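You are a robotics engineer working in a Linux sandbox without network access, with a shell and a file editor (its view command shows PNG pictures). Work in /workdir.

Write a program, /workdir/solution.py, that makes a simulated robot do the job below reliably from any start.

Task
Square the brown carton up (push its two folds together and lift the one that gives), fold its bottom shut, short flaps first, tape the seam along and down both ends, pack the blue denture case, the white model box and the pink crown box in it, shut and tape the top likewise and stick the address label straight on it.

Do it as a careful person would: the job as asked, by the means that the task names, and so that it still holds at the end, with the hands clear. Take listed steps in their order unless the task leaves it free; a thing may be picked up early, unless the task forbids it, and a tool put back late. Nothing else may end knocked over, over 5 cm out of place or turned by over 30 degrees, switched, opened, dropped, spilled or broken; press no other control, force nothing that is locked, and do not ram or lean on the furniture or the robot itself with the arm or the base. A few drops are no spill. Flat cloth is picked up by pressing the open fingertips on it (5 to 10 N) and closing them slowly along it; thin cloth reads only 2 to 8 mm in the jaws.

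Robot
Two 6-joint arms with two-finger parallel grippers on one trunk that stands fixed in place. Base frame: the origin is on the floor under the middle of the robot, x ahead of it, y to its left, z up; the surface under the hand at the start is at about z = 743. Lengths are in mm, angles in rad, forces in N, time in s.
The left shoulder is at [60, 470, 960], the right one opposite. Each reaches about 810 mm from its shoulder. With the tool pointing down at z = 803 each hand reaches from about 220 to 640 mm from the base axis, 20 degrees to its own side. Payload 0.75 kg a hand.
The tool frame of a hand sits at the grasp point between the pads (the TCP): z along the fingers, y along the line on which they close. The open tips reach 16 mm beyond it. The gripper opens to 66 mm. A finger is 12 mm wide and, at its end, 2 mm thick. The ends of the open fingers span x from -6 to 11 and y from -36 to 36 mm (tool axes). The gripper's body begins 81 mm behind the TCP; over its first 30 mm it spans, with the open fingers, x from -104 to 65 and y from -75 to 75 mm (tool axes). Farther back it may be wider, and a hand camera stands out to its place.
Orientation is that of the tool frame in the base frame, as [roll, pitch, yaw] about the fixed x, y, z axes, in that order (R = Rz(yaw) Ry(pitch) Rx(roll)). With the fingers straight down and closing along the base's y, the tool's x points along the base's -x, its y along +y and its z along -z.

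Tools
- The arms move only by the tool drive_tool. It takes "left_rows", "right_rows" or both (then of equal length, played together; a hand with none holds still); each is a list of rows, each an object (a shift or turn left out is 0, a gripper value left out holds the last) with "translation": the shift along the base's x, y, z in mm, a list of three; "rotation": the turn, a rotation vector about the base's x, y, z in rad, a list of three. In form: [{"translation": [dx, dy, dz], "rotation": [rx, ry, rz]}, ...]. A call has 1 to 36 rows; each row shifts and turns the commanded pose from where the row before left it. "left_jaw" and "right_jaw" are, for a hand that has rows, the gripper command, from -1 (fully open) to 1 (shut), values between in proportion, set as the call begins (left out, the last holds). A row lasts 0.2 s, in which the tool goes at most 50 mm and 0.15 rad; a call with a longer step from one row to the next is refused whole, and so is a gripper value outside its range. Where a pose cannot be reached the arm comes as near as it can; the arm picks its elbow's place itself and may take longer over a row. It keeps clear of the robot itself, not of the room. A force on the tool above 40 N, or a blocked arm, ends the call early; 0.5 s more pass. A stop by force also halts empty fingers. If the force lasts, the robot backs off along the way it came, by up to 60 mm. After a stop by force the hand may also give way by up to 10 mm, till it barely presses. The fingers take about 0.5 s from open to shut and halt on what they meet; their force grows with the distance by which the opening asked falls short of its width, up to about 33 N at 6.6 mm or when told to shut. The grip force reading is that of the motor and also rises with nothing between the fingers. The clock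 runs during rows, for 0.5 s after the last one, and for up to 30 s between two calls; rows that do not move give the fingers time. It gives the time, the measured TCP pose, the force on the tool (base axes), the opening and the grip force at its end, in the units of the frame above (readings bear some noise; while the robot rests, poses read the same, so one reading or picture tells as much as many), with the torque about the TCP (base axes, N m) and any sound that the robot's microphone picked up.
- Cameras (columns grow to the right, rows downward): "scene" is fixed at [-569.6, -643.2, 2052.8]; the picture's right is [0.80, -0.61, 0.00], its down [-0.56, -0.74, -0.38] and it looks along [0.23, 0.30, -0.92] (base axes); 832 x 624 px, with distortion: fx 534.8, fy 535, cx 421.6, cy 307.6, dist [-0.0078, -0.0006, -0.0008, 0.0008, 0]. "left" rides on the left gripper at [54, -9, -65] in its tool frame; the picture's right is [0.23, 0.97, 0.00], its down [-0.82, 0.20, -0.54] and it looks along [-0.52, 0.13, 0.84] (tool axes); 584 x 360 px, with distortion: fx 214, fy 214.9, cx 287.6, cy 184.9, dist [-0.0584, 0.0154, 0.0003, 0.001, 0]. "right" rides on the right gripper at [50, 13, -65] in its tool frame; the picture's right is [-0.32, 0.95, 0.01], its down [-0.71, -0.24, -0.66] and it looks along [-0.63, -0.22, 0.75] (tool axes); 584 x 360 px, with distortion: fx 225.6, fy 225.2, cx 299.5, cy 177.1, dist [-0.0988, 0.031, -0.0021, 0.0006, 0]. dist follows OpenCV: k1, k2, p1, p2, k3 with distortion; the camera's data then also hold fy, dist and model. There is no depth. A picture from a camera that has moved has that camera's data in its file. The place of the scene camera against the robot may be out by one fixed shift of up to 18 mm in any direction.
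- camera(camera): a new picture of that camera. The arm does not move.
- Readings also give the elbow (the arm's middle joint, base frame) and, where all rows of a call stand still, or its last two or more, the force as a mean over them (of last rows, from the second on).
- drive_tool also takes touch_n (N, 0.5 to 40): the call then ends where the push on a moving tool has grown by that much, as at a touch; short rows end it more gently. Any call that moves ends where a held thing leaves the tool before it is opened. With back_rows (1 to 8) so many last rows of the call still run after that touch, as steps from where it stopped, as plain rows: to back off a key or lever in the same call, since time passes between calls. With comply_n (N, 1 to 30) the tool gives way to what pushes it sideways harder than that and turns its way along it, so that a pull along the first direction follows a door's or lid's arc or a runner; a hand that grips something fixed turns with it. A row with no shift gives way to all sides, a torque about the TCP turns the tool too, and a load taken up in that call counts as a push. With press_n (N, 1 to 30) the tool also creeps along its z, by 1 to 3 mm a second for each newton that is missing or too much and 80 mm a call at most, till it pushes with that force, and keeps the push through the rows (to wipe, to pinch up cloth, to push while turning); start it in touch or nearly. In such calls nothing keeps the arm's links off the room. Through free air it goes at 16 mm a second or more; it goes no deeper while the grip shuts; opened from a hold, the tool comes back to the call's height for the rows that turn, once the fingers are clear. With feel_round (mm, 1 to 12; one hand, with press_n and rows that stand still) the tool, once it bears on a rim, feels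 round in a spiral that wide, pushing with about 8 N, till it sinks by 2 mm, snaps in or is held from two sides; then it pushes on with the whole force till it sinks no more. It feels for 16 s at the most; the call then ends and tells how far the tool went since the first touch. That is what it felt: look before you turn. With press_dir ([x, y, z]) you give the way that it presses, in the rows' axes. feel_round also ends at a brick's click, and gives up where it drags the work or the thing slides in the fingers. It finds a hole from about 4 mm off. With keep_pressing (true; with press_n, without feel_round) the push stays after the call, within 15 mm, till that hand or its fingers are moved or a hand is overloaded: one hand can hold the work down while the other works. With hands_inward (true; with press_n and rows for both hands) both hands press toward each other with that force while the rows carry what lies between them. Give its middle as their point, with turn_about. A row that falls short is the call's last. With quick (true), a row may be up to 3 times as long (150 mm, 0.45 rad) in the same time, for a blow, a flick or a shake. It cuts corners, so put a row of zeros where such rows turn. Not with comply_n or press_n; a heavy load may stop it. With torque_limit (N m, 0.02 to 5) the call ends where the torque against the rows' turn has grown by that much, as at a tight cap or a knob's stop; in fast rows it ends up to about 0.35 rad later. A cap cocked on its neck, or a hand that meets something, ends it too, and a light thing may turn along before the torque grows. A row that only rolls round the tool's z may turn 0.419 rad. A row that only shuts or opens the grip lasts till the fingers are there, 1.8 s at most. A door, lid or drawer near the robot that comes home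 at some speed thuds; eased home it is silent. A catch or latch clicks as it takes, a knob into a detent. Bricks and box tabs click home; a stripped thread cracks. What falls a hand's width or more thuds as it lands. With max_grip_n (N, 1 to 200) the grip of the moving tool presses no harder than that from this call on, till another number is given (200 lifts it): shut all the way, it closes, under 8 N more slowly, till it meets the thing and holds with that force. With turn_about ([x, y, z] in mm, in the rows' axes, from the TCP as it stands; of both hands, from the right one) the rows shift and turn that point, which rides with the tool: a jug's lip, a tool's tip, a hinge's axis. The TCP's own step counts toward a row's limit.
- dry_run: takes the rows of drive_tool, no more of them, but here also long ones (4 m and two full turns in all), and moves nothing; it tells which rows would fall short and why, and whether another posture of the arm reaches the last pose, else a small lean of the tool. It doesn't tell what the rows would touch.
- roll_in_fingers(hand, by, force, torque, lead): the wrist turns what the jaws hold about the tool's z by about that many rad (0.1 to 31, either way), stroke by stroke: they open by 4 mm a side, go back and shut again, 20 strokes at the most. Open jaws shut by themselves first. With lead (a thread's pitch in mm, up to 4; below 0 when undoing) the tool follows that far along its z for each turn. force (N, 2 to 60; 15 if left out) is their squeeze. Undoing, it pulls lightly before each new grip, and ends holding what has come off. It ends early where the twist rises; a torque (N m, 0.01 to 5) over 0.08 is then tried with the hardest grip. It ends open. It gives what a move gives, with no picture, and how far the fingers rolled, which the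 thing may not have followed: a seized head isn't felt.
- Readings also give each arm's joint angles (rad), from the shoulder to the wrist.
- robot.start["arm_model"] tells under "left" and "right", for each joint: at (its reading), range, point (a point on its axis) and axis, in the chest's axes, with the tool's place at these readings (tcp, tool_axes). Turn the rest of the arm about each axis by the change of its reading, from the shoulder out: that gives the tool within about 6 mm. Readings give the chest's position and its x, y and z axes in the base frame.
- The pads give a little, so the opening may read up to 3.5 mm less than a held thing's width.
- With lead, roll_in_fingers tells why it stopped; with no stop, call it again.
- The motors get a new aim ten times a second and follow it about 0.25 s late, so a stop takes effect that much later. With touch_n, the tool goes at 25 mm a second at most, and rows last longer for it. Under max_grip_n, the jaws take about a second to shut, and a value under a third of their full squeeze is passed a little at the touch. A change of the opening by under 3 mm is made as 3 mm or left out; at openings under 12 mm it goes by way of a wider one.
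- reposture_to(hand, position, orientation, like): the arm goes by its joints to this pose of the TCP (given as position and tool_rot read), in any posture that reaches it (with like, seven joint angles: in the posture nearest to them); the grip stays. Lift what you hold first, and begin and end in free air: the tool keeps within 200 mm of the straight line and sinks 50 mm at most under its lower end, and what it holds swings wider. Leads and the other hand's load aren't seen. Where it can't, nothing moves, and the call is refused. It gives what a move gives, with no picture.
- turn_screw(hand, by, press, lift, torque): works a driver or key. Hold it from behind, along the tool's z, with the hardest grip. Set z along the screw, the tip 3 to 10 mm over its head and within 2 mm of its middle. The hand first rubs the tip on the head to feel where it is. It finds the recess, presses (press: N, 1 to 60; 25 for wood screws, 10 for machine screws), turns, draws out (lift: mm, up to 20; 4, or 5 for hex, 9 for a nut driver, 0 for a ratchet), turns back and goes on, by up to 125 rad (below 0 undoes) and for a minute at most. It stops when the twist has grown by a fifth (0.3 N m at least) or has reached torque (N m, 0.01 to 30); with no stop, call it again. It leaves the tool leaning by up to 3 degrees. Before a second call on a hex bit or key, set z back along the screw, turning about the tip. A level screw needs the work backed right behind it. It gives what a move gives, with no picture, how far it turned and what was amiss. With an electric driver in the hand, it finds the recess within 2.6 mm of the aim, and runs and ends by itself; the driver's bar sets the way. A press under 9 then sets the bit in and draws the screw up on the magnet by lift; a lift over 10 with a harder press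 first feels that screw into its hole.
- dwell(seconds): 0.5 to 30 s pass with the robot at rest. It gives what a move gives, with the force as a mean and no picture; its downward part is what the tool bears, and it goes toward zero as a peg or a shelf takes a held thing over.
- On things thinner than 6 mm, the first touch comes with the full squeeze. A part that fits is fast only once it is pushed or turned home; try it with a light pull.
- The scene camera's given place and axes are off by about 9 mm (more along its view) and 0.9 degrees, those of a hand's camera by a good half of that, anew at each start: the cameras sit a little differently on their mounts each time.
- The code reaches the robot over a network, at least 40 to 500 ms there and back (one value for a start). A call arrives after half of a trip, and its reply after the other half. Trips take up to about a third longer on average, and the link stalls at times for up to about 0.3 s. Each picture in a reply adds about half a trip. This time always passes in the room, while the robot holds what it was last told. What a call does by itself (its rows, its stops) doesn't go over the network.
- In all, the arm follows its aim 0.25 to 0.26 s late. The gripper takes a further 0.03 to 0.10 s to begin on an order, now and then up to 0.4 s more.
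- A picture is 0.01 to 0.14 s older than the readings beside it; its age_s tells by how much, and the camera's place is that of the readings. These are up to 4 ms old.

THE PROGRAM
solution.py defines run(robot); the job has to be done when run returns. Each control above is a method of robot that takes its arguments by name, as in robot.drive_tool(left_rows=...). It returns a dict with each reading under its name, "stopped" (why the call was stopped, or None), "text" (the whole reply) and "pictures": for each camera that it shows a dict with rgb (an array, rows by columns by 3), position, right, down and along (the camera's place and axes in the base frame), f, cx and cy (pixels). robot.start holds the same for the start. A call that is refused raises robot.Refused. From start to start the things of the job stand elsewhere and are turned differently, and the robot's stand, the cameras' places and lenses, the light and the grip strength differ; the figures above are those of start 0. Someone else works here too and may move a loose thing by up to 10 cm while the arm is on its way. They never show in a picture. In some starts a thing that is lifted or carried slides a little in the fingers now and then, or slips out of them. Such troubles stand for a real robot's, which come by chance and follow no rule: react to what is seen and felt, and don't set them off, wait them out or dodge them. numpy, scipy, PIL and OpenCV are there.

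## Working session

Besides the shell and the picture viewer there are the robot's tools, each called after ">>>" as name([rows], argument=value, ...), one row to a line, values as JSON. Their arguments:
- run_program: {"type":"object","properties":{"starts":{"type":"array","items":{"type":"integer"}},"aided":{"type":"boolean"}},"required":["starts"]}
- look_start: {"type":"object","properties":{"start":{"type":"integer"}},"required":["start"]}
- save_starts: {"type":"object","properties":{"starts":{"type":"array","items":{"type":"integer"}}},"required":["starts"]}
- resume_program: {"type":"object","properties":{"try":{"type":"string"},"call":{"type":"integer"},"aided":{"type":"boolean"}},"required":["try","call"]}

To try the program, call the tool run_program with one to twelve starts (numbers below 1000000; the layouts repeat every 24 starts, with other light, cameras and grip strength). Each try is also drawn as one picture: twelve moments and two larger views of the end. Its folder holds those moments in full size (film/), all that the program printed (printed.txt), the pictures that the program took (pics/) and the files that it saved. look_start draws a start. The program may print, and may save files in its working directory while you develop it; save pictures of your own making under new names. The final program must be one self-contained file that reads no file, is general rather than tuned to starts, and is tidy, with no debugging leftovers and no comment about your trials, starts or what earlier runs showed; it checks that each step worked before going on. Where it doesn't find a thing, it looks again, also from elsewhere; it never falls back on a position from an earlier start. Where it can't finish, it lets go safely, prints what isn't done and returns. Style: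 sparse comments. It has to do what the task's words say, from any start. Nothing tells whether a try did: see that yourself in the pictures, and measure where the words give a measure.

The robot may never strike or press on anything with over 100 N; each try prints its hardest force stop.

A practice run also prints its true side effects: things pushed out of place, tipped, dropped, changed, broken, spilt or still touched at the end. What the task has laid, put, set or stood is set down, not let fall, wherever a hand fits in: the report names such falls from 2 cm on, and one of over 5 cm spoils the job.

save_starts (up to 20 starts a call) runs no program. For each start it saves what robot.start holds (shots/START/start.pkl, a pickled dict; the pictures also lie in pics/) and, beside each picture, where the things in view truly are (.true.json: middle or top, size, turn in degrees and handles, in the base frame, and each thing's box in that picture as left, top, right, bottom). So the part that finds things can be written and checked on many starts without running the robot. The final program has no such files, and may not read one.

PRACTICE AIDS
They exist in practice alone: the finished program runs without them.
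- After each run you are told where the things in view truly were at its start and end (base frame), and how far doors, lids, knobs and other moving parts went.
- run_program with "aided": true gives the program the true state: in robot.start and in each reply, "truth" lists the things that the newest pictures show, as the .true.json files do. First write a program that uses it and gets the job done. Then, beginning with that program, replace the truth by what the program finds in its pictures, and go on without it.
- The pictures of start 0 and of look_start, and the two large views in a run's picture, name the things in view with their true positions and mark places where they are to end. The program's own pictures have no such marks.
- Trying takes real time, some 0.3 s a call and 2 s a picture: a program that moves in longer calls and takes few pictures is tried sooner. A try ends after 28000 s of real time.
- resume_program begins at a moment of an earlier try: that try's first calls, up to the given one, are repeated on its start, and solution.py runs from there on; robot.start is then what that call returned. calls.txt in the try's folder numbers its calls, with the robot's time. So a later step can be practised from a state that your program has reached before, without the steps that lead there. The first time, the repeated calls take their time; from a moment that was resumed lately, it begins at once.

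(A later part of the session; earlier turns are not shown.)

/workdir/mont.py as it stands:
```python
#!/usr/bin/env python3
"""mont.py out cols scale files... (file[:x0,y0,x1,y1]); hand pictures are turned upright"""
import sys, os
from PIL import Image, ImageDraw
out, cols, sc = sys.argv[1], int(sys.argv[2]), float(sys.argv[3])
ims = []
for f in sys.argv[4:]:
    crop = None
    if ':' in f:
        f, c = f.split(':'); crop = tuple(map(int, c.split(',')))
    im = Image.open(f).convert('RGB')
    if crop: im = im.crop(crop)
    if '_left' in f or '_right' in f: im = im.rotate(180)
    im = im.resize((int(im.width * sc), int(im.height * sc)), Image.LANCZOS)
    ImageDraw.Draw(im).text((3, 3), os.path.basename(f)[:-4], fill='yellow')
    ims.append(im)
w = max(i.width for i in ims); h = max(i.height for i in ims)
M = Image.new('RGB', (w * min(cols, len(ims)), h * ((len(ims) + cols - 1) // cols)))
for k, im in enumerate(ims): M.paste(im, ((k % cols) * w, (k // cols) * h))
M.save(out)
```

View /workdir/v/a.png

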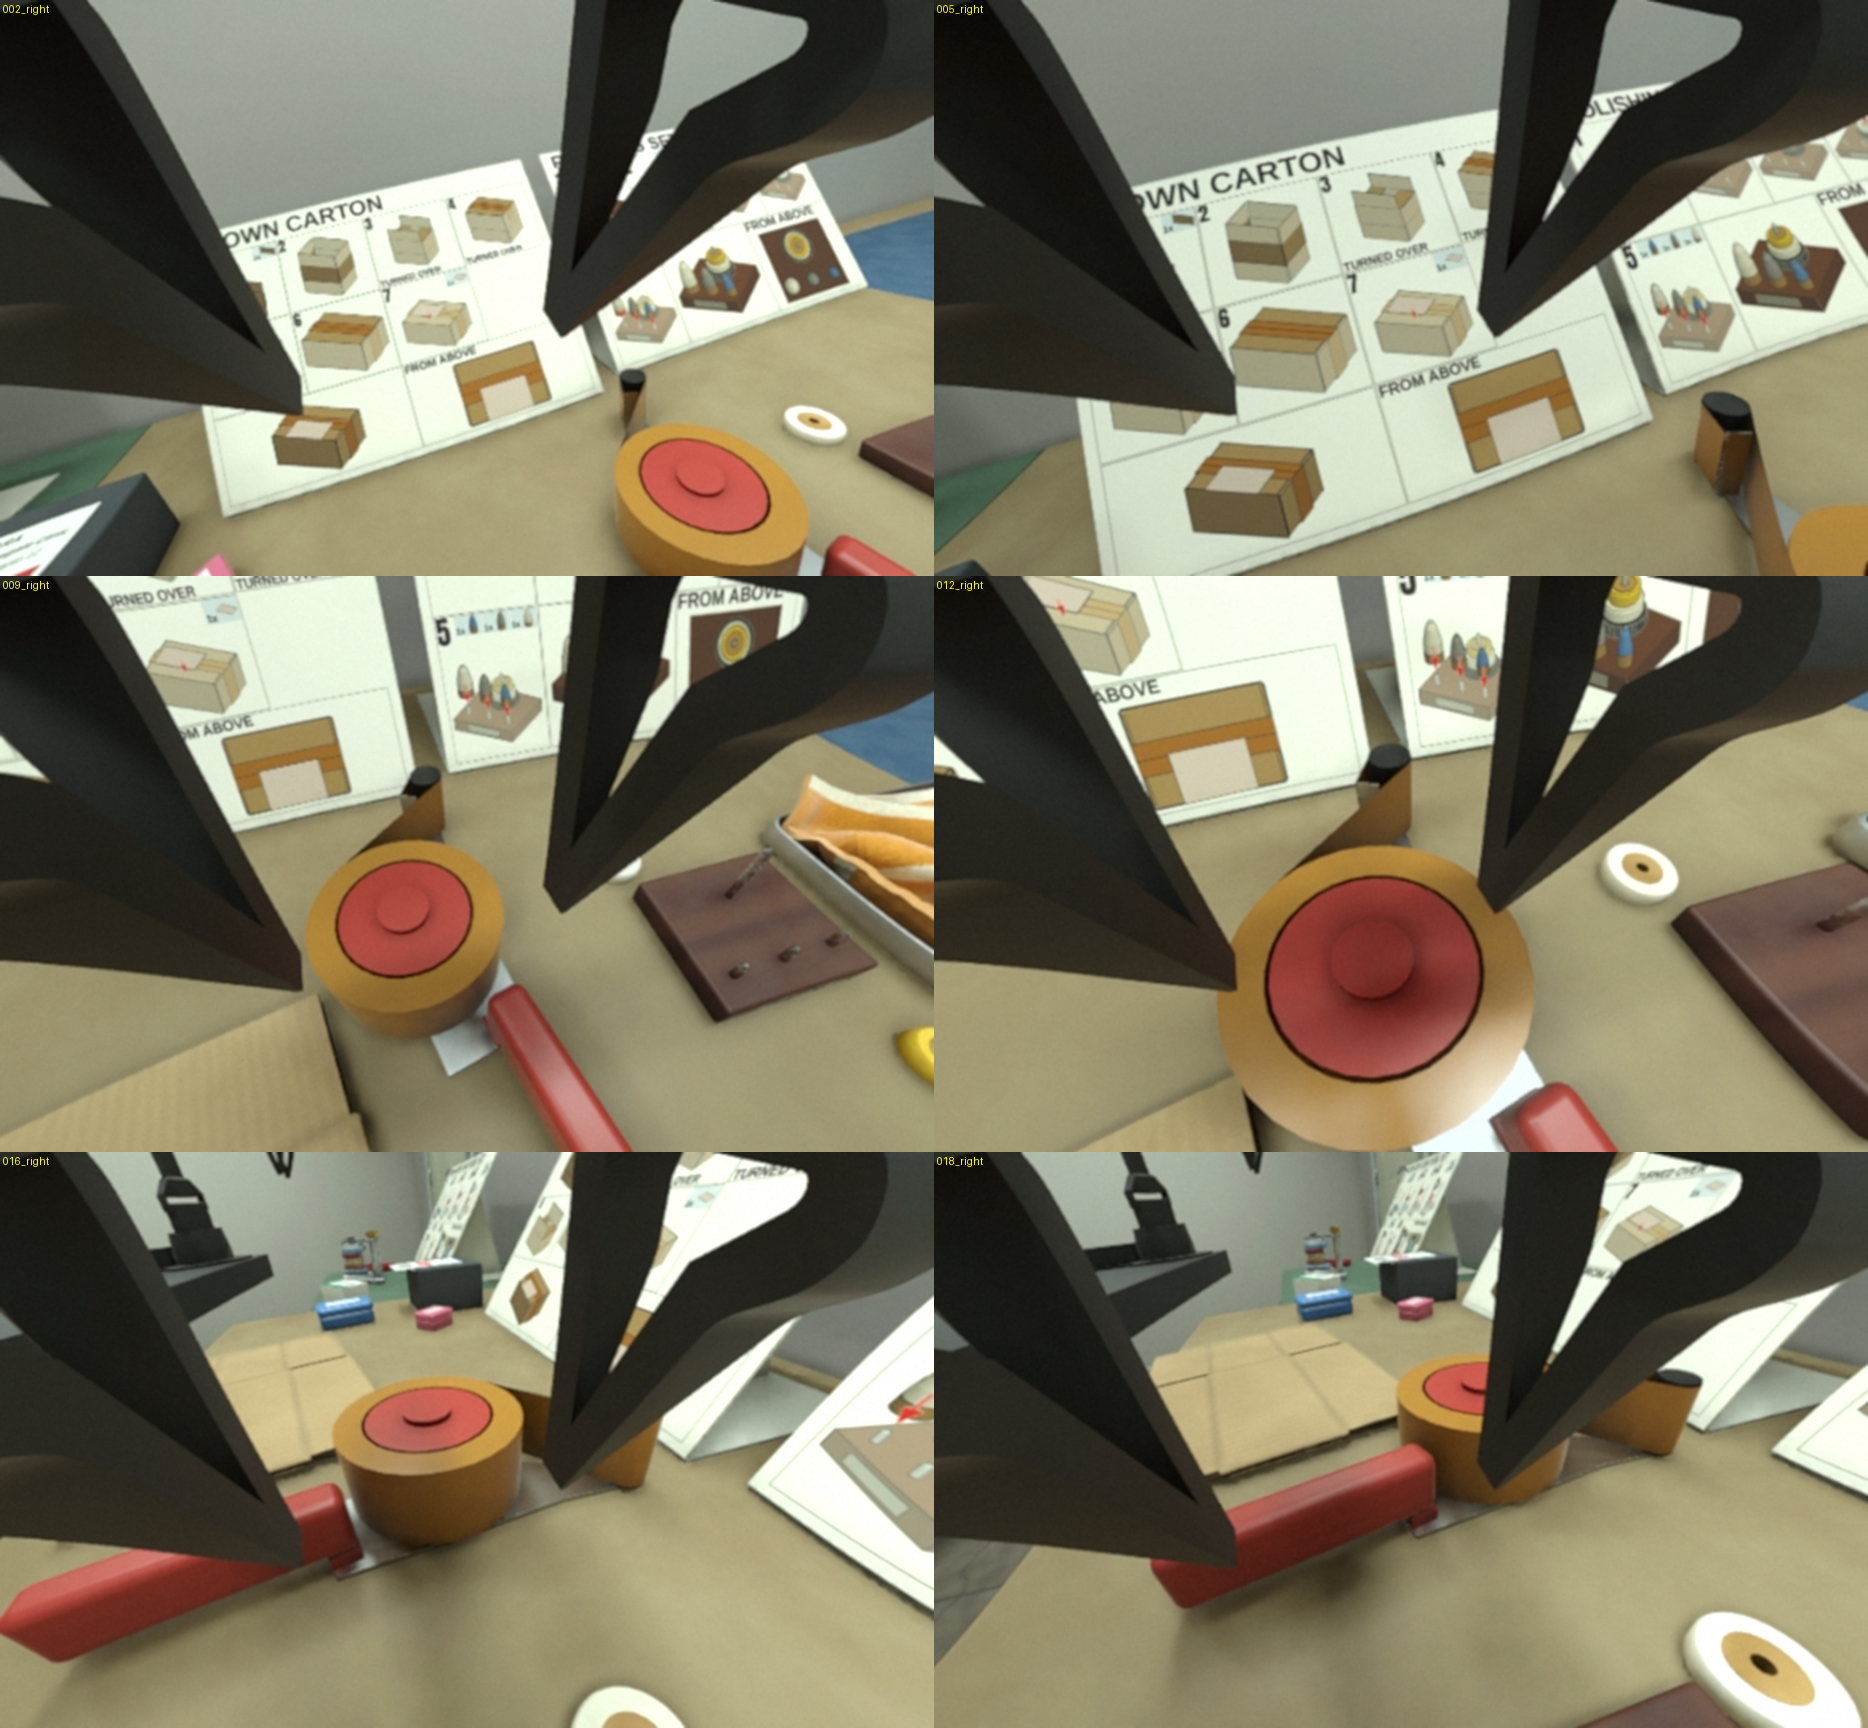

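View /workdir/v/b.png

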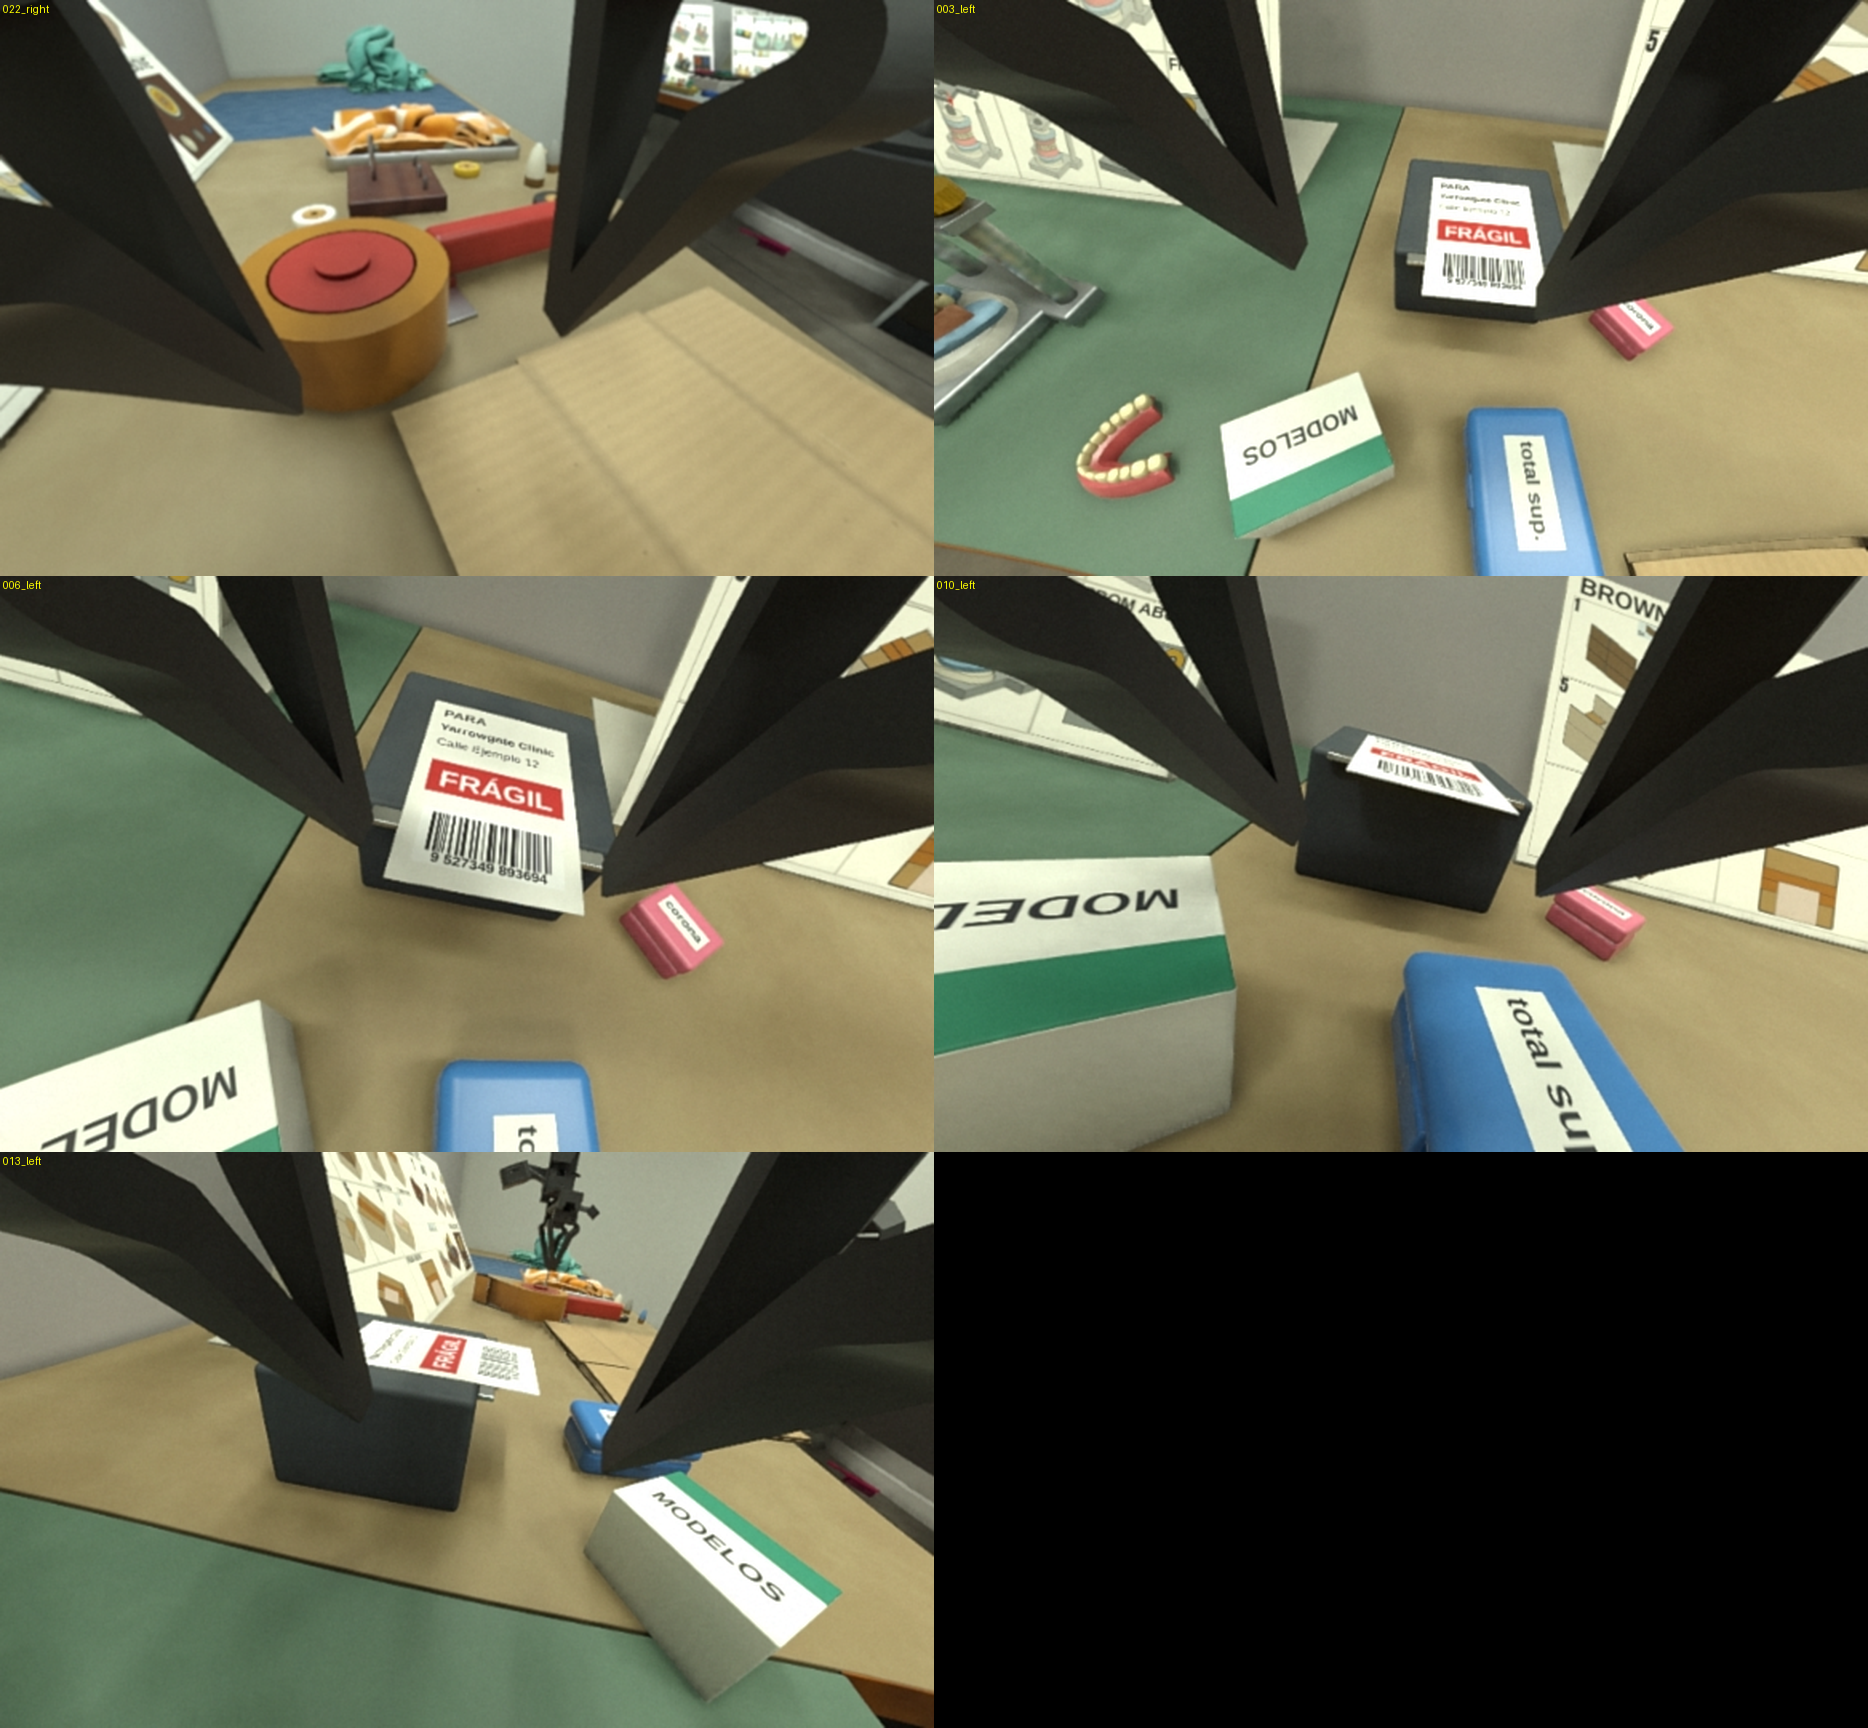

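```bash
cd /workdir; python3 -c "
import pkgutil
print([m.name for m in pkgutil.iter_modules() if 'site-packages' in str(getattr(m.module_finder,'path',''))])
import cv2,scipy,numpy;print(cv2.__version__,scipy.__version__,numpy.__version__)"; which gcc cc g++
cat > src/base0.py <<'E'
import time, pickle
import numpy as np
import cv2
from scipy.spatial.transform import Rotation as Rot
np.set_printoptions(precision=1, suppress=True, linewidth=160)
A = lambda *v: np.array(v, float)
UP = A(0, 0, 1)
def unit(v):
    v = np.asarray(v, float); return v / np.linalg.norm(v)
def frame(z, y):
    z = unit(z); y = unit(np.asarray(y, float) - z * np.dot(y, z))
    return np.column_stack([np.cross(y, z), y, z])
def rv(v): return Rot.from_rotvec(v).as_matrix()
def rz(a): return rv([0, 0, a])
def ry(a): return rv([0, a, 0])
def rx(a): return rv([a, 0, 0])
rad = np.radians
SH = {'left': A(60, 470, 960), 'right': A(60, -470, 960)}
L1, L2, L3, OFF = 305.85, 300.0, 199.7, 0.196
LO = A(-3.05, -1.81, 0.035, -3.05, -1.83, -3.05); HI = A(3.05, 1.2217, 3.1, 3.05, 2.199, 3.05)
def fk(h, q):
    Ra = rz(q[0]); w = SH[h] + Ra @ (ry(q[1] + OFF) @ UP * L1 + ry(q[1] + q[2]) @ UP * L2)
    R = Ra @ ry(q[1] + q[2]) @ rz(q[3]) @ ry(q[4]) @ rz(q[5])
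    return w + R[:, 2] * L3, R
def ik(h, p, R, flip=False):
    w = p - R[:, 2] * L3 - SH[h]
    d = np.linalg.norm(w); q0 = np.arctan2(w[1], w[0])
    c = (d * d - L1 * L1 - L2 * L2) / (2 * L1 * L2)
    e = np.arccos(np.clip(c, -1, 1))
    a = np.arctan2(np.hypot(w[0], w[1]), w[2]) - np.arctan2(L2 * np.sin(e), L1 + L2 * np.cos(e))
    M = (rz(q0) @ ry(a + e)).T @ R
    s = -1 if flip else 1
    return A(q0, a - OFF, e + OFF, np.arctan2(s * M[1, 2], s * M[0, 2]), s * np.arccos(np.clip(M[2, 2], -1, 1)), np.arctan2(s * M[2, 1], -s * M[2, 0])), d
class Bot:
    def __init__(s, robot):
        s.r = robot; s.last = robot.start; s.T = {}; s.verbose = True
        s.note(robot.start)
        if 'left_position' not in s.last: s.last = robot.dwell(seconds=0.5)
        s.cmd = {h: s.pose(h) for h in ('left', 'right')}
    def note(s, o):
        s.now = {t['name']: t for t in o.get('truth') or []}; s.T.update(s.now)
    def q(s, h):
        q = np.delete(np.array(s.last[h + '_joint angles']), 2)
        return q * (A(-1, 1, 1, -1, 1, -1) if h == 'left' else 1)
    def pose(s, h):
        return np.array(s.last[h + '_position'], float), Rot.from_euler('xyz', s.last[h + '_tool_rot']).as_matrix()
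    def cam(s, *cs):
        for c in cs:
            o = s.r.camera(camera=c); s.note(o)
        return o['pictures'][c]
    def state(s):
        out = []
        for n, t in s.now.items():
            if 'carton' in n:
                n = ''.join(w[:2] if w in('back','bottom') else w[0] for w in n.split()[2:]) or 'C'
                out.append('%s=%d' % (n, t['now']) if 'now' in t else '%s=%s y%s t%s' % (n, [int(v) for v in t.get('centre', t.get('top'))], t.get('yaw'), t.get('tilt')))
        return ' '.join(sorted(out))
    def move(s, step=40, astep=0.13, hold=0, **kw):
        tg = {h: kw.pop(h) for h in ('left', 'right') if h in kw}
        return s.path([tg], step, astep, hold, **kw)
    def path(s, tgs, step=40, astep=0.13, hold=0, **kw):
        hs = [h for h in ('left', 'right') if any(h in t for t in tgs) or h + '_jaw' in kw]
        rows = {h: [] for h in hs}
        for tg in tgs:
            d = {}; n = 1
            for h in hs:
                p0, R0 = s.cmd[h]; p, R = tg.get(h, s.cmd[h])
                if R is None: R = R0
                d[h] = (np.asarray(p, float) - p0, Rot.from_matrix(R @ R0.T).as_rotvec())
                n = max(n, int(np.ceil(np.linalg.norm(d[h][0]) / step)), int(np.ceil(np.linalg.norm(d[h][1]) / astep)))
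                s.cmd[h] = (np.asarray(p, float), R)
            for h in hs: rows[h] += [dict(translation=(d[h][0] / n).tolist(), rotation=(d[h][1] / n).tolist())] * n
        for h in hs: rows[h] += [{}] * hold
        for i in range(0, len(rows[hs[0]]), 36):
            s.last = s.r.drive_tool(**kw, **{h + '_rows': rows[h][i:i + 36] for h in hs}); s.note(s.last)
            if s.last['stopped']:
                for h in hs: s.cmd[h] = s.pose(h)
                break
        if s.verbose:
            for h in hs:
                p, R = s.pose(h)
                print(' ', h[0], p, 'err', p - s.cmd[h][0], np.degrees(Rot.from_matrix(R @ s.cmd[h][1].T).as_rotvec()), 'F', s.last[h + '_wrist_force'], 'w', s.last[h + '_grip_width'], s.last['stopped'] or '')
            extra = [l for l in s.last['text'].split('\n') if not l.startswith(('left', 'right', 'chest', 'time'))]
            print('   ', s.state(), *extra)
        return s.last
E
cat > exp/e2.py <<'E'
def look(b,h,pos,target,right):
    pic=b.r.start['pictures'][h]
    p0=A(*b.r.start[h+'_position']);R0=Rot.from_euler('xyz',b.r.start[h+'_tool_rot']).as_matrix()
    c=R0.T@(pic['position']-p0)
    d=unit(A(35,0,16)-c)
    Rt=frame(d,[0,1,0]); Rw=frame(A(*target)-A(*pos),right)
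    R=Rw@Rt.T
    p=A(*pos)-R@c
    print(ik(h,p,R))
    b.move(**{h:(p,R)}); b.cam(h)
def run(robot):
    b = Bot(robot)
    for h in ('left','right'): print(fk(h,b.q(h)), b.pose(h), ik(h,*b.pose(h)), b.q(h))
    look(b,'right',(620,-400,920),(650,-410,790),[-0.3,1,0])
    look(b,'right',(645,-410,890),(665,-415,790),[-0.3,1,0])
    look(b,'right',(630,-360,885),(665,-415,780),[0.3,1,0])
    look(b,'right',(610,-330,860),(665,-415,770),[0.8,0.6,0])
    b.move(right=(A(400,-150,1000),frame([1,0,0],[0,1,0])),left=(A(330,50,1000),frame([0,-1,-0.5],[1,0,0])))
    b.cam('left')
    b.move(right=(A(350,-130,950),frame([0,0,-1],[0,1,0])))
    b.cam('left')
    b.move(right=(A(350,-130,950),frame([0,0,-1],[-1,0,0])))
    b.cam('left')
    b.move(right_jaw=1,hold=3)
    b.cam('left')
E
cat src/base0.py exp/e2.py > solution.py
```

```text
['OpenGL', 'PIL', 'absl', 'etils', 'fsspec', 'glfw', 'importlib_resources', 'mujoco', 'numpy', 'scipy', 'typing_extensions', 'zipp']
4.12.0 1.16.1 2.3.5which: no gcc in (/usr/local/sbin:/usr/local/bin:/usr/sbin:/usr/bin:/sbin:/bin)
which: no cc in (/usr/local/sbin:/usr/local/bin:/usr/sbin:/usr/bin:/sbin:/bin)
which: no g++ in (/usr/local/sbin:/usr/local/bin:/usr/sbin:/usr/bin:/sbin:/bin)
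```

>>> run_program(starts=[0], aided=true)

```text
start 0: the program ran to its end; ended at 22 s after 16 calls; force stops 0; side effects: none; picture: runs/004_start0/film.png
truly, at the start (base frame, mm): brown carton middle [358.0, -178.0, 745.0], turned -73.0 degrees; blue denture case middle [456.0, 15.0, 762.0], turned -166.0 degrees; brown carton inside top [320.0, -190.0, 817.0], turned -73.0 degrees; white model box middle [444.0, 138.0, 767.0], turned 128.0 degrees; pink crown box middle [596.0, -65.0, 756.0], turned -136.0 degrees; address label middle [598.0, 67.0, 819.0], turned -82.0 degrees; brown carton back wall middle [400.0, -312.0, 754.0], turned to 178.0 degrees (shut 90.0, open 0.0); brown carton back top flap middle [477.0, -288.0, 754.0], turned to 0.0 degrees (shut 90.0, open 0.0); brown carton back bottom flap middle [322.0, -336.0, 754.0], turned to 0.0 degrees (shut 90.0, open 0.0); new pink lower denture middle [413.0, 259.0, 753.0], turned -132.0 degrees; brown carton front top flap middle [436.0, -154.0, 745.0], turned to 0.0 degrees (shut 90.0, open 0.0); brown carton left top flap middle [423.0, -126.0, 751.0], turned to 0.0 degrees (shut 90.0, open 0.0); brown carton left wall middle [349.0, -149.0, 751.0], turned to 2.0 degrees (shut 90.0, open 0.0); red tape gun middle [528.0, -452.0, 772.0], turned 18.0 degrees; brown carton front bottom flap middle [281.0, -202.0, 745.0], turned to 0.0 degrees (shut 90.0, open 0.0); brown carton left bottom flap middle [275.0, -172.0, 751.0], turned to 0.0 degrees (shut 90.0, open 0.0)
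truly, at the end (base frame, mm): blue denture case middle [456.0, 15.0, 762.0], turned -166.0 degrees; brown carton inside top [320.0, -190.0, 817.0], turned -73.0 degrees; white model box middle [444.0, 138.0, 767.0], turned 128.0 degrees; pink crown box middle [596.0, -65.0, 756.0], turned -136.0 degrees; address label middle [598.0, 67.0, 819.0], turned -82.0 degrees; brown carton left wall middle [349.0, -149.0, 751.0], turned to 2.0 degrees (shut 90.0, open 0.0); brown carton left bottom flap middle [275.0, -172.0, 751.0], turned to 0.0 degrees (shut 90.0, open 0.0); brown carton front bottom flap middle [281.0, -202.0, 745.0], turned to 0.0 degrees (shut 90.0, open 0.0); brown carton left top flap middle [423.0, -126.0, 751.0], turned to 0.0 degrees (shut 90.0, open 0.0); brown carton front top flap middle [436.0, -154.0, 745.0], turned to 0.0 degrees (shut 90.0, open 0.0); brown carton back wall middle [400.0, -312.0, 754.0], turned to 178.0 degrees (shut 90.0, open 0.0); brown carton back bottom flap middle [322.0, -336.0, 754.0], turned to 0.0 degrees (shut 90.0, open 0.0); brown carton back top flap middle [477.0, -288.0, 754.0], turned to 0.0 degrees (shut 90.0, open 0.0); new pink lower denture middle [413.0, 259.0, 753.0], turned -132.0 degrees; label feeder middle [624.0, 71.0, 781.0], turned -82.0 degrees; blue upper cast middle [443.0, 429.0, 836.0], turned -91.0 degrees
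truly, parts that move: brown carton back wall turns from 90 (shut) to 0 (open) degrees: 178 at the start, 178 to 178 on the way, 178 at the end; brown carton back top flap turns from 90 (shut) to 0 (open) degrees: 0 at the start, 0 to 0 on the way, 0 at the end; brown carton back bottom flap turns from 90 (shut) to 0 (open) degrees: 0 at the start, 0 to 0 on the way, 0 at the end; brown carton front top flap turns from 90 (shut) to 0 (open) degrees: 0 at the start, 0 to 0 on the way, 0 at the end; brown carton left top flap turns from 90 (shut) to 0 (open) degrees: 0 at the start, 0 to 0 on the way, 0 at the end; brown carton left wall turns from 90 (shut) to 0 (open) degrees: 2 at the start, 2 to 2 on the way, 2 at the end; brown carton front bottom flap turns from 90 (shut) to 0 (open) degrees: 0 at the start, 0 to 0 on the way, 0 at the end; brown carton left bottom flap turns from 90 (shut) to 0 (open) degrees: 0 at the start, 0 to 0 on the way, 0 at the end
array([-0.9,  0.4,  1.3,  0. ,  1.5, -0.9]), np.float64(519.9695608812044)) [-0.9  0.4  1.3 -0.   1.5 -0.9]
(array([ 434.2, -286.4, 1012.2]), array([[-1., -0., -0.],
       [-0.,  1., -0.],
       [ 0., -0., -1.]])) (array([ 434.3, -286.7, 1012. ]), array([[-1., -0., -0.],
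       [-0.,  1., -0.],
       [ 0., -0., -1.]])) (array([0.5, 0.2, 1.4, 0. , 1.5, 0.4]), np.float64(491.18171614975324)) [0.5 0.2 1.4 0.  1.5 0.4]
(array([ 0.1,  1.2,  0.2,  0. ,  1.7, -0.2]), np.float64(618.5432689992941))
  r [ 653.4 -390.2  860.3] err [-18.5   6.3   4.6] [ 0.5  0.9 -1.5] F [-11.1, -1.8, -0.6] w 66.0 
    C=[358, -178, 745] y-73.0 t0 C=[799, -229, 876] y-84.0 t0 babof=0 batf=0 baw=178 ftf=0 i=[320, -190, 817] y-73.0 tNone ltf=0 lw=2
(array([ 0.1,  1.3,  0.2,  0.1,  1.7, -0.2]), np.float64(641.8821014781444))
  r [ 655.2 -389.9  859.7] err [-39.7  14.7  35.4] [-1.  -1.1 -1.7] F [-1.0, 0.1, 1.6] w 66.0 
    C=[358, -178, 745] y-73.0 t0 C=[799, -229, 876] y-84.0 t0 batf=0 baw=178 ftf=0 i=[320, -190, 817] y-73.0 tNone ltf=0 lw=2
(array([ 0.2,  1.1,  0.5, -0.3,  1.4,  0.6]), np.float64(599.2722501004533))
  r [ 641.6 -391.1  861.9] err [-40.9  12.8  23.4] [-1.9  0.5 -0.9] F [15.4, 3.4, -0.8] w 66.0 
    C=[358, -178, 745] y-73.0 t0 C=[799, -229, 876] y-84.0 t0 babof=0 batf=0 baw=178 ftf=0 i=[320, -190, 817] y-73.0 tNone ltf=0 lw=2
(array([ 0.3,  0.8,  1.2, -0.8,  0.9,  1.6]), np.float64(528.6753756889822))
  r [ 613.  -383.7  864.9] err [-40.6  13.3  26.2] [-2.2  1.2 -1.7] F [10.3, 3.5, -2.9] w 66.0 
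    C=[358, -178, 745] y-73.0 t0 C=[799, -229, 876] y-84.0 t0 babof=0 batf=0 baw=178 ftf=0 i=[320, -190, 817] y-73.0 tNone ltf=0
  l [ 327.1   50.8 1000.8] err [-2.9  0.8  0.8] [ 0.5  1.1 -1. ] F [-3.1, 2.6, 0.7] w 66.0 
  r [ 364.1 -134.9 1036.1] err [-35.9  15.1  36.1] [ 0.4 -1.  -1.6] F [1.5, 5.0, -2.5] w 66.0 
    C=[358, -178, 745] y-73.0 t0 babof=0 batf=0 baw=178 fbof=0 ftf=0 i=[320, -190, 817] y-73.0 tNone lbof=0 ltf=0 lw=2
  r [ 311.3 -118.4  990.5] err [-38.7  11.6  40.5] [-2.5 -1.9 -1.3] F [-5.3, -6.3, -3.3] w 66.0 
    babof=0 batf=0 baw=178 fbof=0 ftf=0 i=[320, -190, 817] y-73.0 tNone lbof=0 ltf=0 lw=2
  r [ 312.2 -115.2  986.2] err [-37.8  14.8  36.2] [ 0.8 -0.2 -1.6] F [1.4, 2.6, -1.3] w 66.0 
    babof=0 batf=0 baw=178 fbof=0 ftf=0 i=[320, -190, 817] y-73.0 tNone lbof=0 ltf=0 lw=2
  r [ 311.8 -116.2  985.6] err [-38.2  13.8  35.6] [ 0.6 -0.1 -1.4] F [1.2, 2.7, -0.4] w 0.0 
    babof=0 batf=0 baw=178 fbof=0 ftf=0 i=[320, -190, 817] y-73.0 tNone lbof=0 ltf=0 lw=2
```

```bash
cd /workdir; P=runs/004_start0/pics; ls $P/*.png; ./mont.py v/a.png 2 1.3 $(ls $P/*.png | grep -v 000_); python3 -c "import mujoco; print(mujoco.__version__)"
```

```text
runs/004_start0/pics/000_left.png
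runs/004_start0/pics/000_right.png
runs/004_start0/pics/000_scene.png
runs/004_start0/pics/002_right.png
runs/004_start0/pics/004_right.png
runs/004_start0/pics/007_right.png
runs/004_start0/pics/009_right.png
runs/004_start0/pics/012_left.png
runs/004_start0/pics/014_left.png
runs/004_start0/pics/017_left.png
runs/004_start0/pics/019_left.png
3.10.0
```

View /workdir/v/a.png

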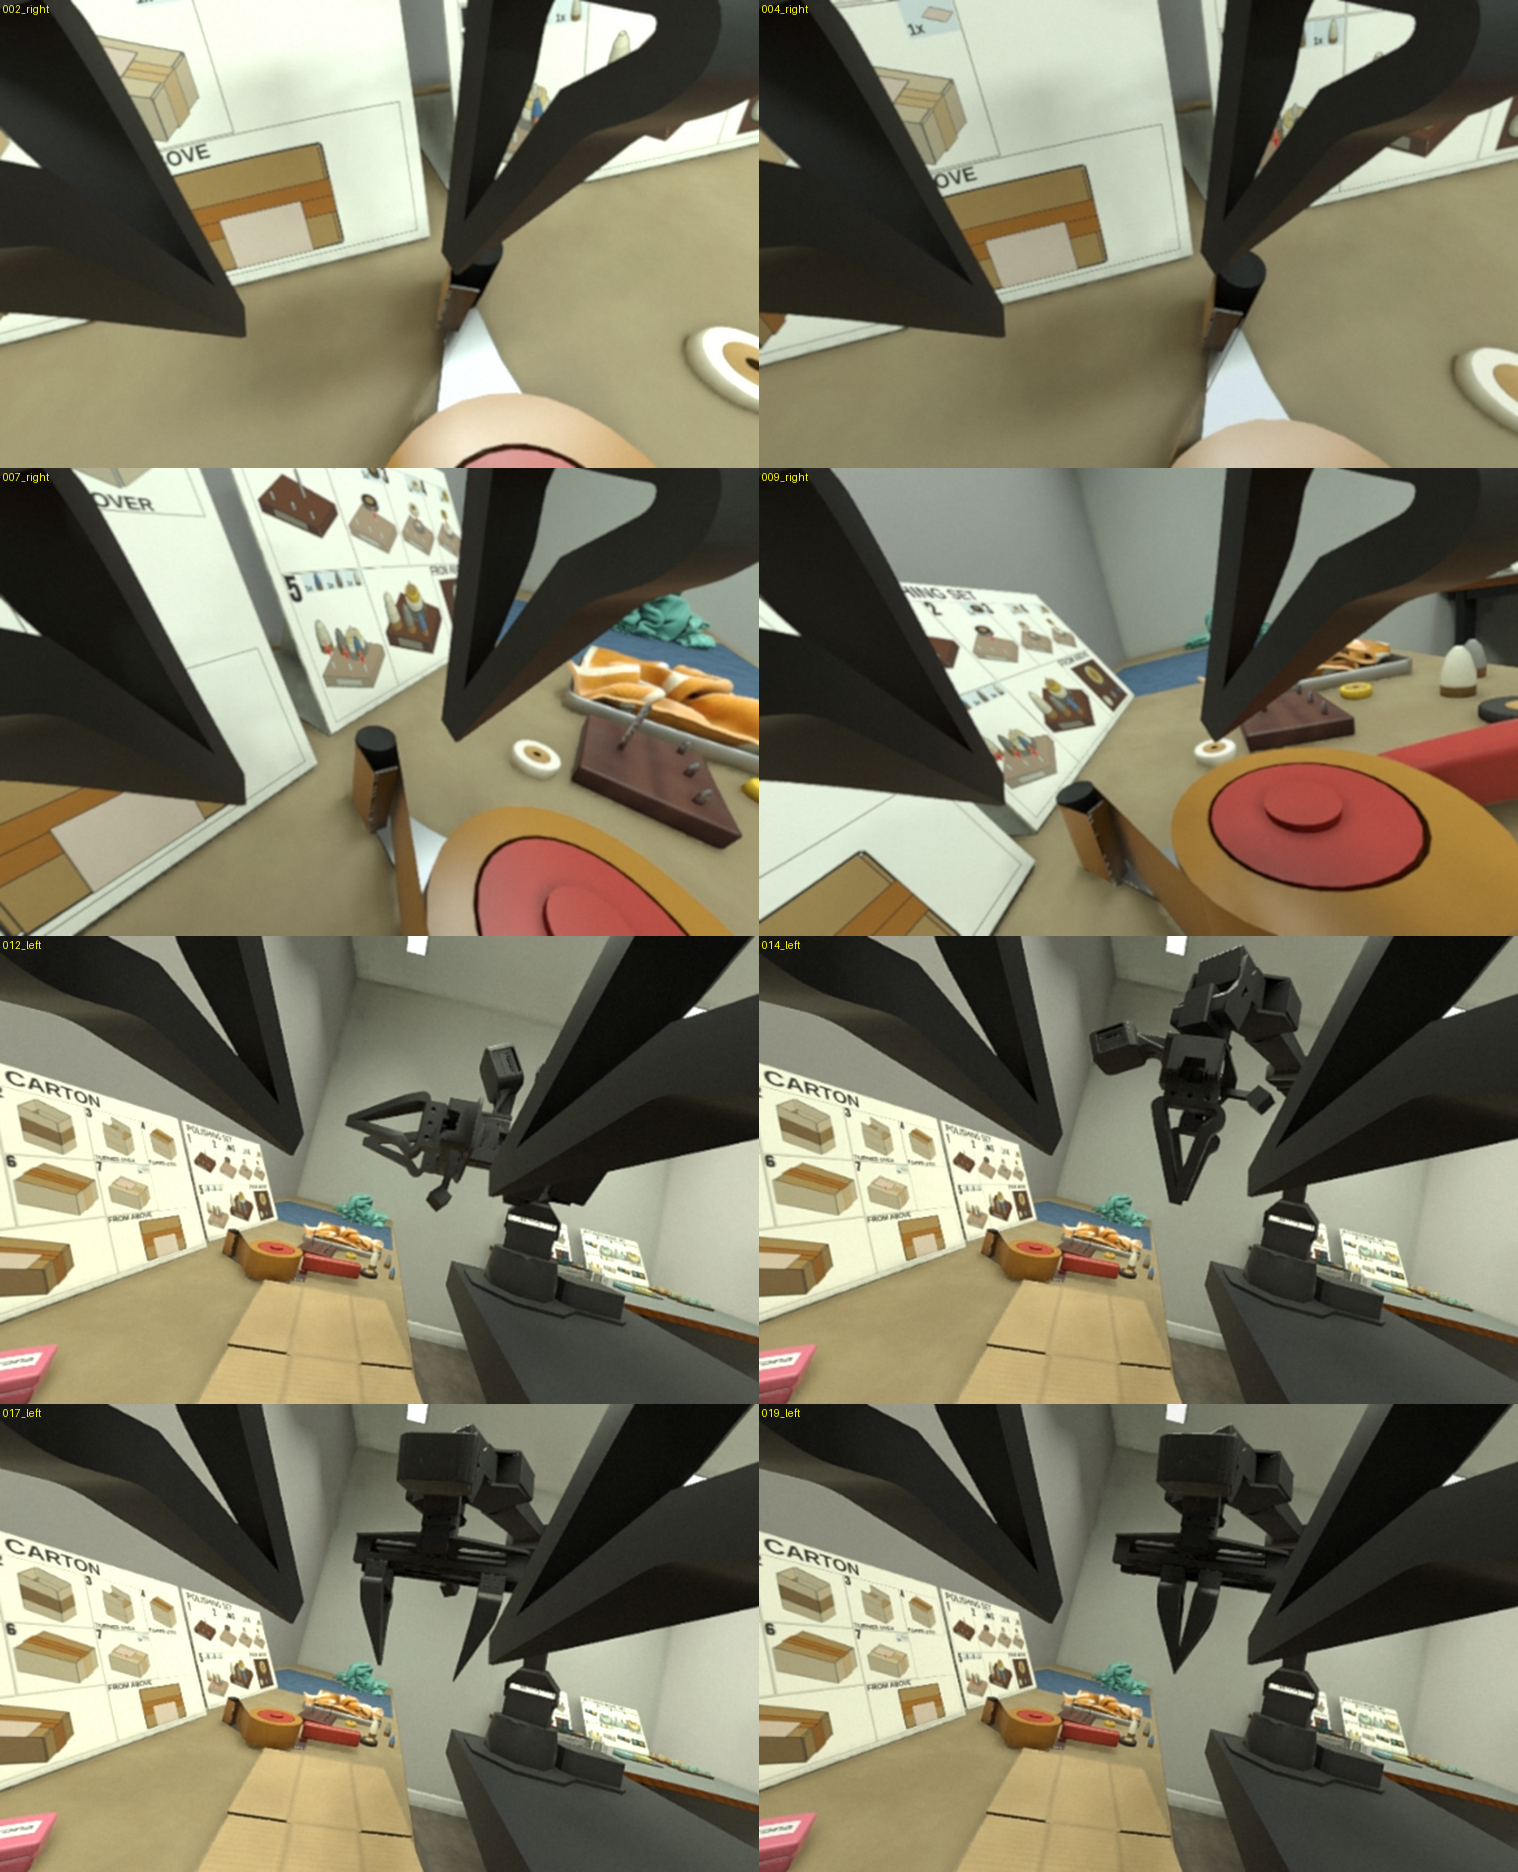

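```bash
cd /workdir; cat >> src/base0.py <<'E'
def reach(h,p,R):
    q,d=ik(h,p,R)
    ok = d<603 and (q>LO).all() and (q<HI).all()
    if not ok: print('   !! unreachable',h,p,np.degrees(q),d)
    return ok
def settle(b,n=2,**tg):
    v=b.verbose;b.verbose=False
    for h in tg: reach(h,*tg[h])
    b.move(**tg)
    for i in range(n):
        if i==n-1:b.verbose=v
        b.move(**{h:(b.cmd[h][0]+0.8*(tg[h][0]-b.pose(h)[0]),tg[h][1]) for h in tg})
    b.verbose=v
def tip(p,R,o=A(2.5,0,16)): return (p-R@o,R)
E
cat > exp/e3.py <<'E'
def run(robot):
    b = Bot(robot)
    c=b.T['brown carton']; C=rz(rad(c['yaw'])); O=A(*c['centre'][:2],c['foot_top_z'][0])
    W=lambda *v: O+C@A(*v)
    RL=C@frame([np.sin(rad(20)),0,-np.cos(rad(20))],[0,1,0])
    RR=C@frame([-np.sin(rad(12)),0,-np.cos(rad(12))],[-1,0,0])
    b.move(left=tip(W(-112,0,100),RL),right=tip(W(252,0,100),RR),left_jaw=1,right_jaw=1)
    settle(b,left=tip(W(-120,0,25),RL),right=tip(W(255,0,25),RR))
    b.cam('left','right','scene')
    for i in range(8):
        b.move(**{h:(b.cmd[h][0]-5*UP,None) for h in b.cmd})
    b.cam('left','right','scene')
    for i in range(6):
        b.move(left=(b.cmd['left'][0]+C[:,0]*4,None),right=(b.cmd['right'][0]-C[:,0]*5,None))
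    b.cam('left','right','scene')
    p=b.cmd['right'][0]
    for th in range(10,91,10):
        t=rad(th)
        b.move(right=(p+C@A(135*(np.cos(t)-1),0,135*np.sin(t)),None),step=10)
        if th%30==0: b.cam('right','scene')
E
cat src/base0.py exp/e3.py > solution.py
```

```text
(no output)
```

>>> run_program(starts=[3], aided=true)

```text
start 3: the program ran to its end; ended at 37 s after 42 calls; force stops 1, the hardest at 41 N; side effects: wj carton right is still touched; wj carton left is still touched; wj carton back is still touched; picture: runs/005_start3/film.png
truly, at the start (base frame, mm): brown carton middle [384.0, -32.0, 743.0], turned -72.0 degrees; blue denture case middle [373.0, 136.0, 761.0], turned 132.0 degrees; brown carton inside top [347.0, -44.0, 815.0], turned -72.0 degrees; white model box middle [559.0, 181.0, 765.0], turned -59.0 degrees; pink crown box middle [458.0, 172.0, 754.0], turned 147.0 degrees; address label middle [696.0, 163.0, 816.0], turned -87.0 degrees; brown carton back bottom flap middle [351.0, -190.0, 752.0], turned to 0.0 degrees (shut 90.0, open 0.0); brown carton front bottom flap middle [307.0, -57.0, 743.0], turned to 0.0 degrees (shut 90.0, open 0.0); brown carton left bottom flap middle [301.0, -28.0, 749.0], turned to 0.0 degrees (shut 90.0, open 0.0); brown carton back wall middle [428.0, -164.0, 752.0], turned to 178.0 degrees (shut 90.0, open 0.0); brown carton left wall middle [375.0, -3.0, 749.0], turned to 2.0 degrees (shut 90.0, open 0.0); brown carton right bottom flap middle [365.0, -217.0, 745.0], turned to -0.0 degrees (shut 90.0, open 0.0); brown carton left top flap middle [448.0, 21.0, 749.0], turned to 0.0 degrees (shut 90.0, open 0.0); brown carton right wall middle [438.0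, -193.0, 745.0], turned to 2.0 degrees (shut 90.0, open 0.0); brown carton back top flap middle [506.0, -139.0, 752.0], turned to 0.0 degrees (shut 90.0, open 0.0); brown carton front top flap middle [461.0, -6.0, 743.0], turned to 0.0 degrees (shut 90.0, open 0.0)
truly, at the end (base frame, mm): brown carton middle [392.0, -18.0, 782.0], turned -66.0 degrees; blue denture case middle [380.0, 141.0, 761.0], turned 134.0 degrees; brown carton inside top [345.0, -8.0, 849.0], turned -66.0 degrees; white model box middle [559.0, 181.0, 765.0], turned -59.0 degrees; pink crown box middle [458.0, 172.0, 754.0], turned 147.0 degrees; address label middle [696.0, 163.0, 816.0], turned -87.0 degrees; brown carton left wall middle [379.0, 10.0, 776.0], turned to 2.0 degrees (shut 90.0, open 0.0); brown carton right wall middle [456.0, -160.0, 851.0], turned to 2.0 degrees (shut 90.0, open 0.0); brown carton left top flap middle [450.0, 41.0, 776.0], turned to 0.0 degrees (shut 90.0, open 0.0); brown carton left bottom flap middle [309.0, -22.0, 777.0], turned to 0.0 degrees (shut 90.0, open 0.0); brown carton back wall middle [444.0, -132.0, 845.0], turned to 178.0 degrees (shut 90.0, open 0.0); brown carton right bottom flap middle [385.0, -191.0, 852.0], turned to -0.0 degrees (shut 90.0, open 0.0); brown carton front top flap middle [466.0, 15.0, 781.0], turned to 0.0 degrees (shut 90.0, open 0.0); brown carton front bottom flap middle [318.0, -51.0, 783.0], turned to -0.0 degrees (shut 90.0, open 0.0); brown carton back bottom flap middle [369.0, -165.0, 846.0], turned to 0.0 degrees (shut 90.0, open 0.0); brown carton back top flap middle [518.0, -99.0, 844.0], turned to 0.0 degrees (shut 90.0, open 0.0)
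truly, parts that move: brown carton back bottom flap turns from 90 (shut) to 0 (open) degrees: 0 at the start, 0 to 0 on the way, 0 at the end; brown carton front bottom flap turns from 90 (shut) to 0 (open) degrees: 0 at the start, 0 to 0 on the way, -0 at the end; brown carton left bottom flap turns from 90 (shut) to 0 (open) degrees: 0 at the start, 0 to 0 on the way, 0 at the end; brown carton back wall turns from 90 (shut) to 0 (open) degrees: 178 at the start, 178 to 178 on the way, 178 at the end; brown carton left wall turns from 90 (shut) to 0 (open) degrees: 2 at the start, 2 to 2 on the way, 2 at the end; brown carton right bottom flap turns from 90 (shut) to 0 (open) degrees: -0 at the start, -0 to -0 on the way, -0 at the end; brown carton left top flap turns from 90 (shut) to 0 (open) degrees: 0 at the start, 0 to 0 on the way, 0 at the end; brown carton right wall turns from 90 (shut) to 0 (open) degrees: 2 at the start, 2 to 2 on the way, 2 at the end
   816. ] err [  8.4 -24.9 -11.4] [-1.4  0.8 -1.8] F [2.5, -7.8, -3.5] w 0.0 
    C=[384, -29, 760] y-72.0 t10 babof=0 batf=0 baw=178 fbof=0 ftf=0 i=[344, -30, 831] y-72.0 tNone lbof=0 ltf=0 lw=2 rbof=0 stops so far: 1, the hardest at 41 N
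  r [ 466.3 -251.5  836.5] err [ 14.3 -32.2 -10.2] [-1.7  0.6 -2.5] F [3.8, -9.7, -2.4] w 0.0 
    C=[385, -28, 766] y-71.0 t13 babof=0 batf=0 baw=178 fbof=0 ftf=0 i=[343, -25, 836] y-71.0 tNone lbof=0 ltf=0 lw=2 rbof=0 rw=2 stops so far: 1, the hardest at 41 N
  r [ 469.3 -245.3  853.7] err [ 22.4 -41.8  -9.6] [-2.2  0.  -3.4] F [5.5, -14.1, -0.4] w 0.0 
    C=[386, -26, 771] y-70.0 t16 babof=0 batf=0 baw=178 fbof=0 ftf=0 i=[343, -21, 840] y-70.0 tNone lbof=0 ltf=0 lw=2 rbof=0 rw=2 stops so far: 1, the hardest at 41 N
  r [ 472.8 -238.7  869.4] err [ 31.9 -53.6  -7.4] [-2.5 -0.6 -4.7] F [5.2, -17.3, 1.5] w 0.0 
    C=[387, -25, 775] y-69.0 t19 babof=0 batf=0 baw=178 fbof=0 ftf=0 i=[343, -17, 844] y-69.0 tNone lbof=0 ltf=0 lw=2 rbof=0 rw=2 stops so far: 1, the hardest at 41 N
  r [ 479.2 -233.   881.1] err [0. 0. 0.] [0. 0. 0.] F [3.7, 2.2, 0.9] w 0.0 stopped in row 3 (right hand): the arm was blocked (hand on something outside); the commanded pose is now the measured one
    C=[389, -23, 779] y-68.0 t21 babof=0 batf=0 baw=178 fbof=0 ftf=0 i=[344, -14, 846] y-68.0 tNone lbof=0 ltf=0 lw=2 rbof=0 rw=2 stops so far: 2, the hardest at 41 N stopped in row 3 (right hand): the arm was blocked (hand on something outside); the commanded pose is now the measured one
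  r [ 480.8 -226.3  890.6] err [0. 0. 0.] [0. 0. 0.] F [3.8, 2.2, 1.4] w 0.0 stopped in row 11 (right hand): the arm was blocked (hand on something outside); the commanded pose is now the measured one
    C=[390, -20, 781] y-67.0 t22 babof=0 batf=0 baw=178 fbof=0 ftf=0 i=[344, -10, 848] y-67.0 tNone lbof=0 ltf=0 lw=2 rbof=0 rw=2 stops so far: 3, the hardest at 41 N stopped in row 11 (right hand): the arm was blocked (hand on something outside); the commanded pose is now the measured one
  r [ 484.5 -221.5  894.7] err [0. 0. 0.] [0. 0. 0.] F [3.8, 1.6, 0.6] w 0.0 stopped in row 11 (right hand): the arm was blocked (hand on something outside); the commanded pose is now the measured one
    C=[392, -18, 782] y-66.0 t23 babof=0 batf=0 baw=178 fbof=0 ftf=0 i=[344, -8, 848] y-66.0 tNone lbof=0 ltf=0 lw=2 rbof=0 rw=2 stops so far: 4, the hardest at 41 N stopped in row 11 (right hand): the arm was blocked (hand on something outside); the commanded pose is now the measured one
```

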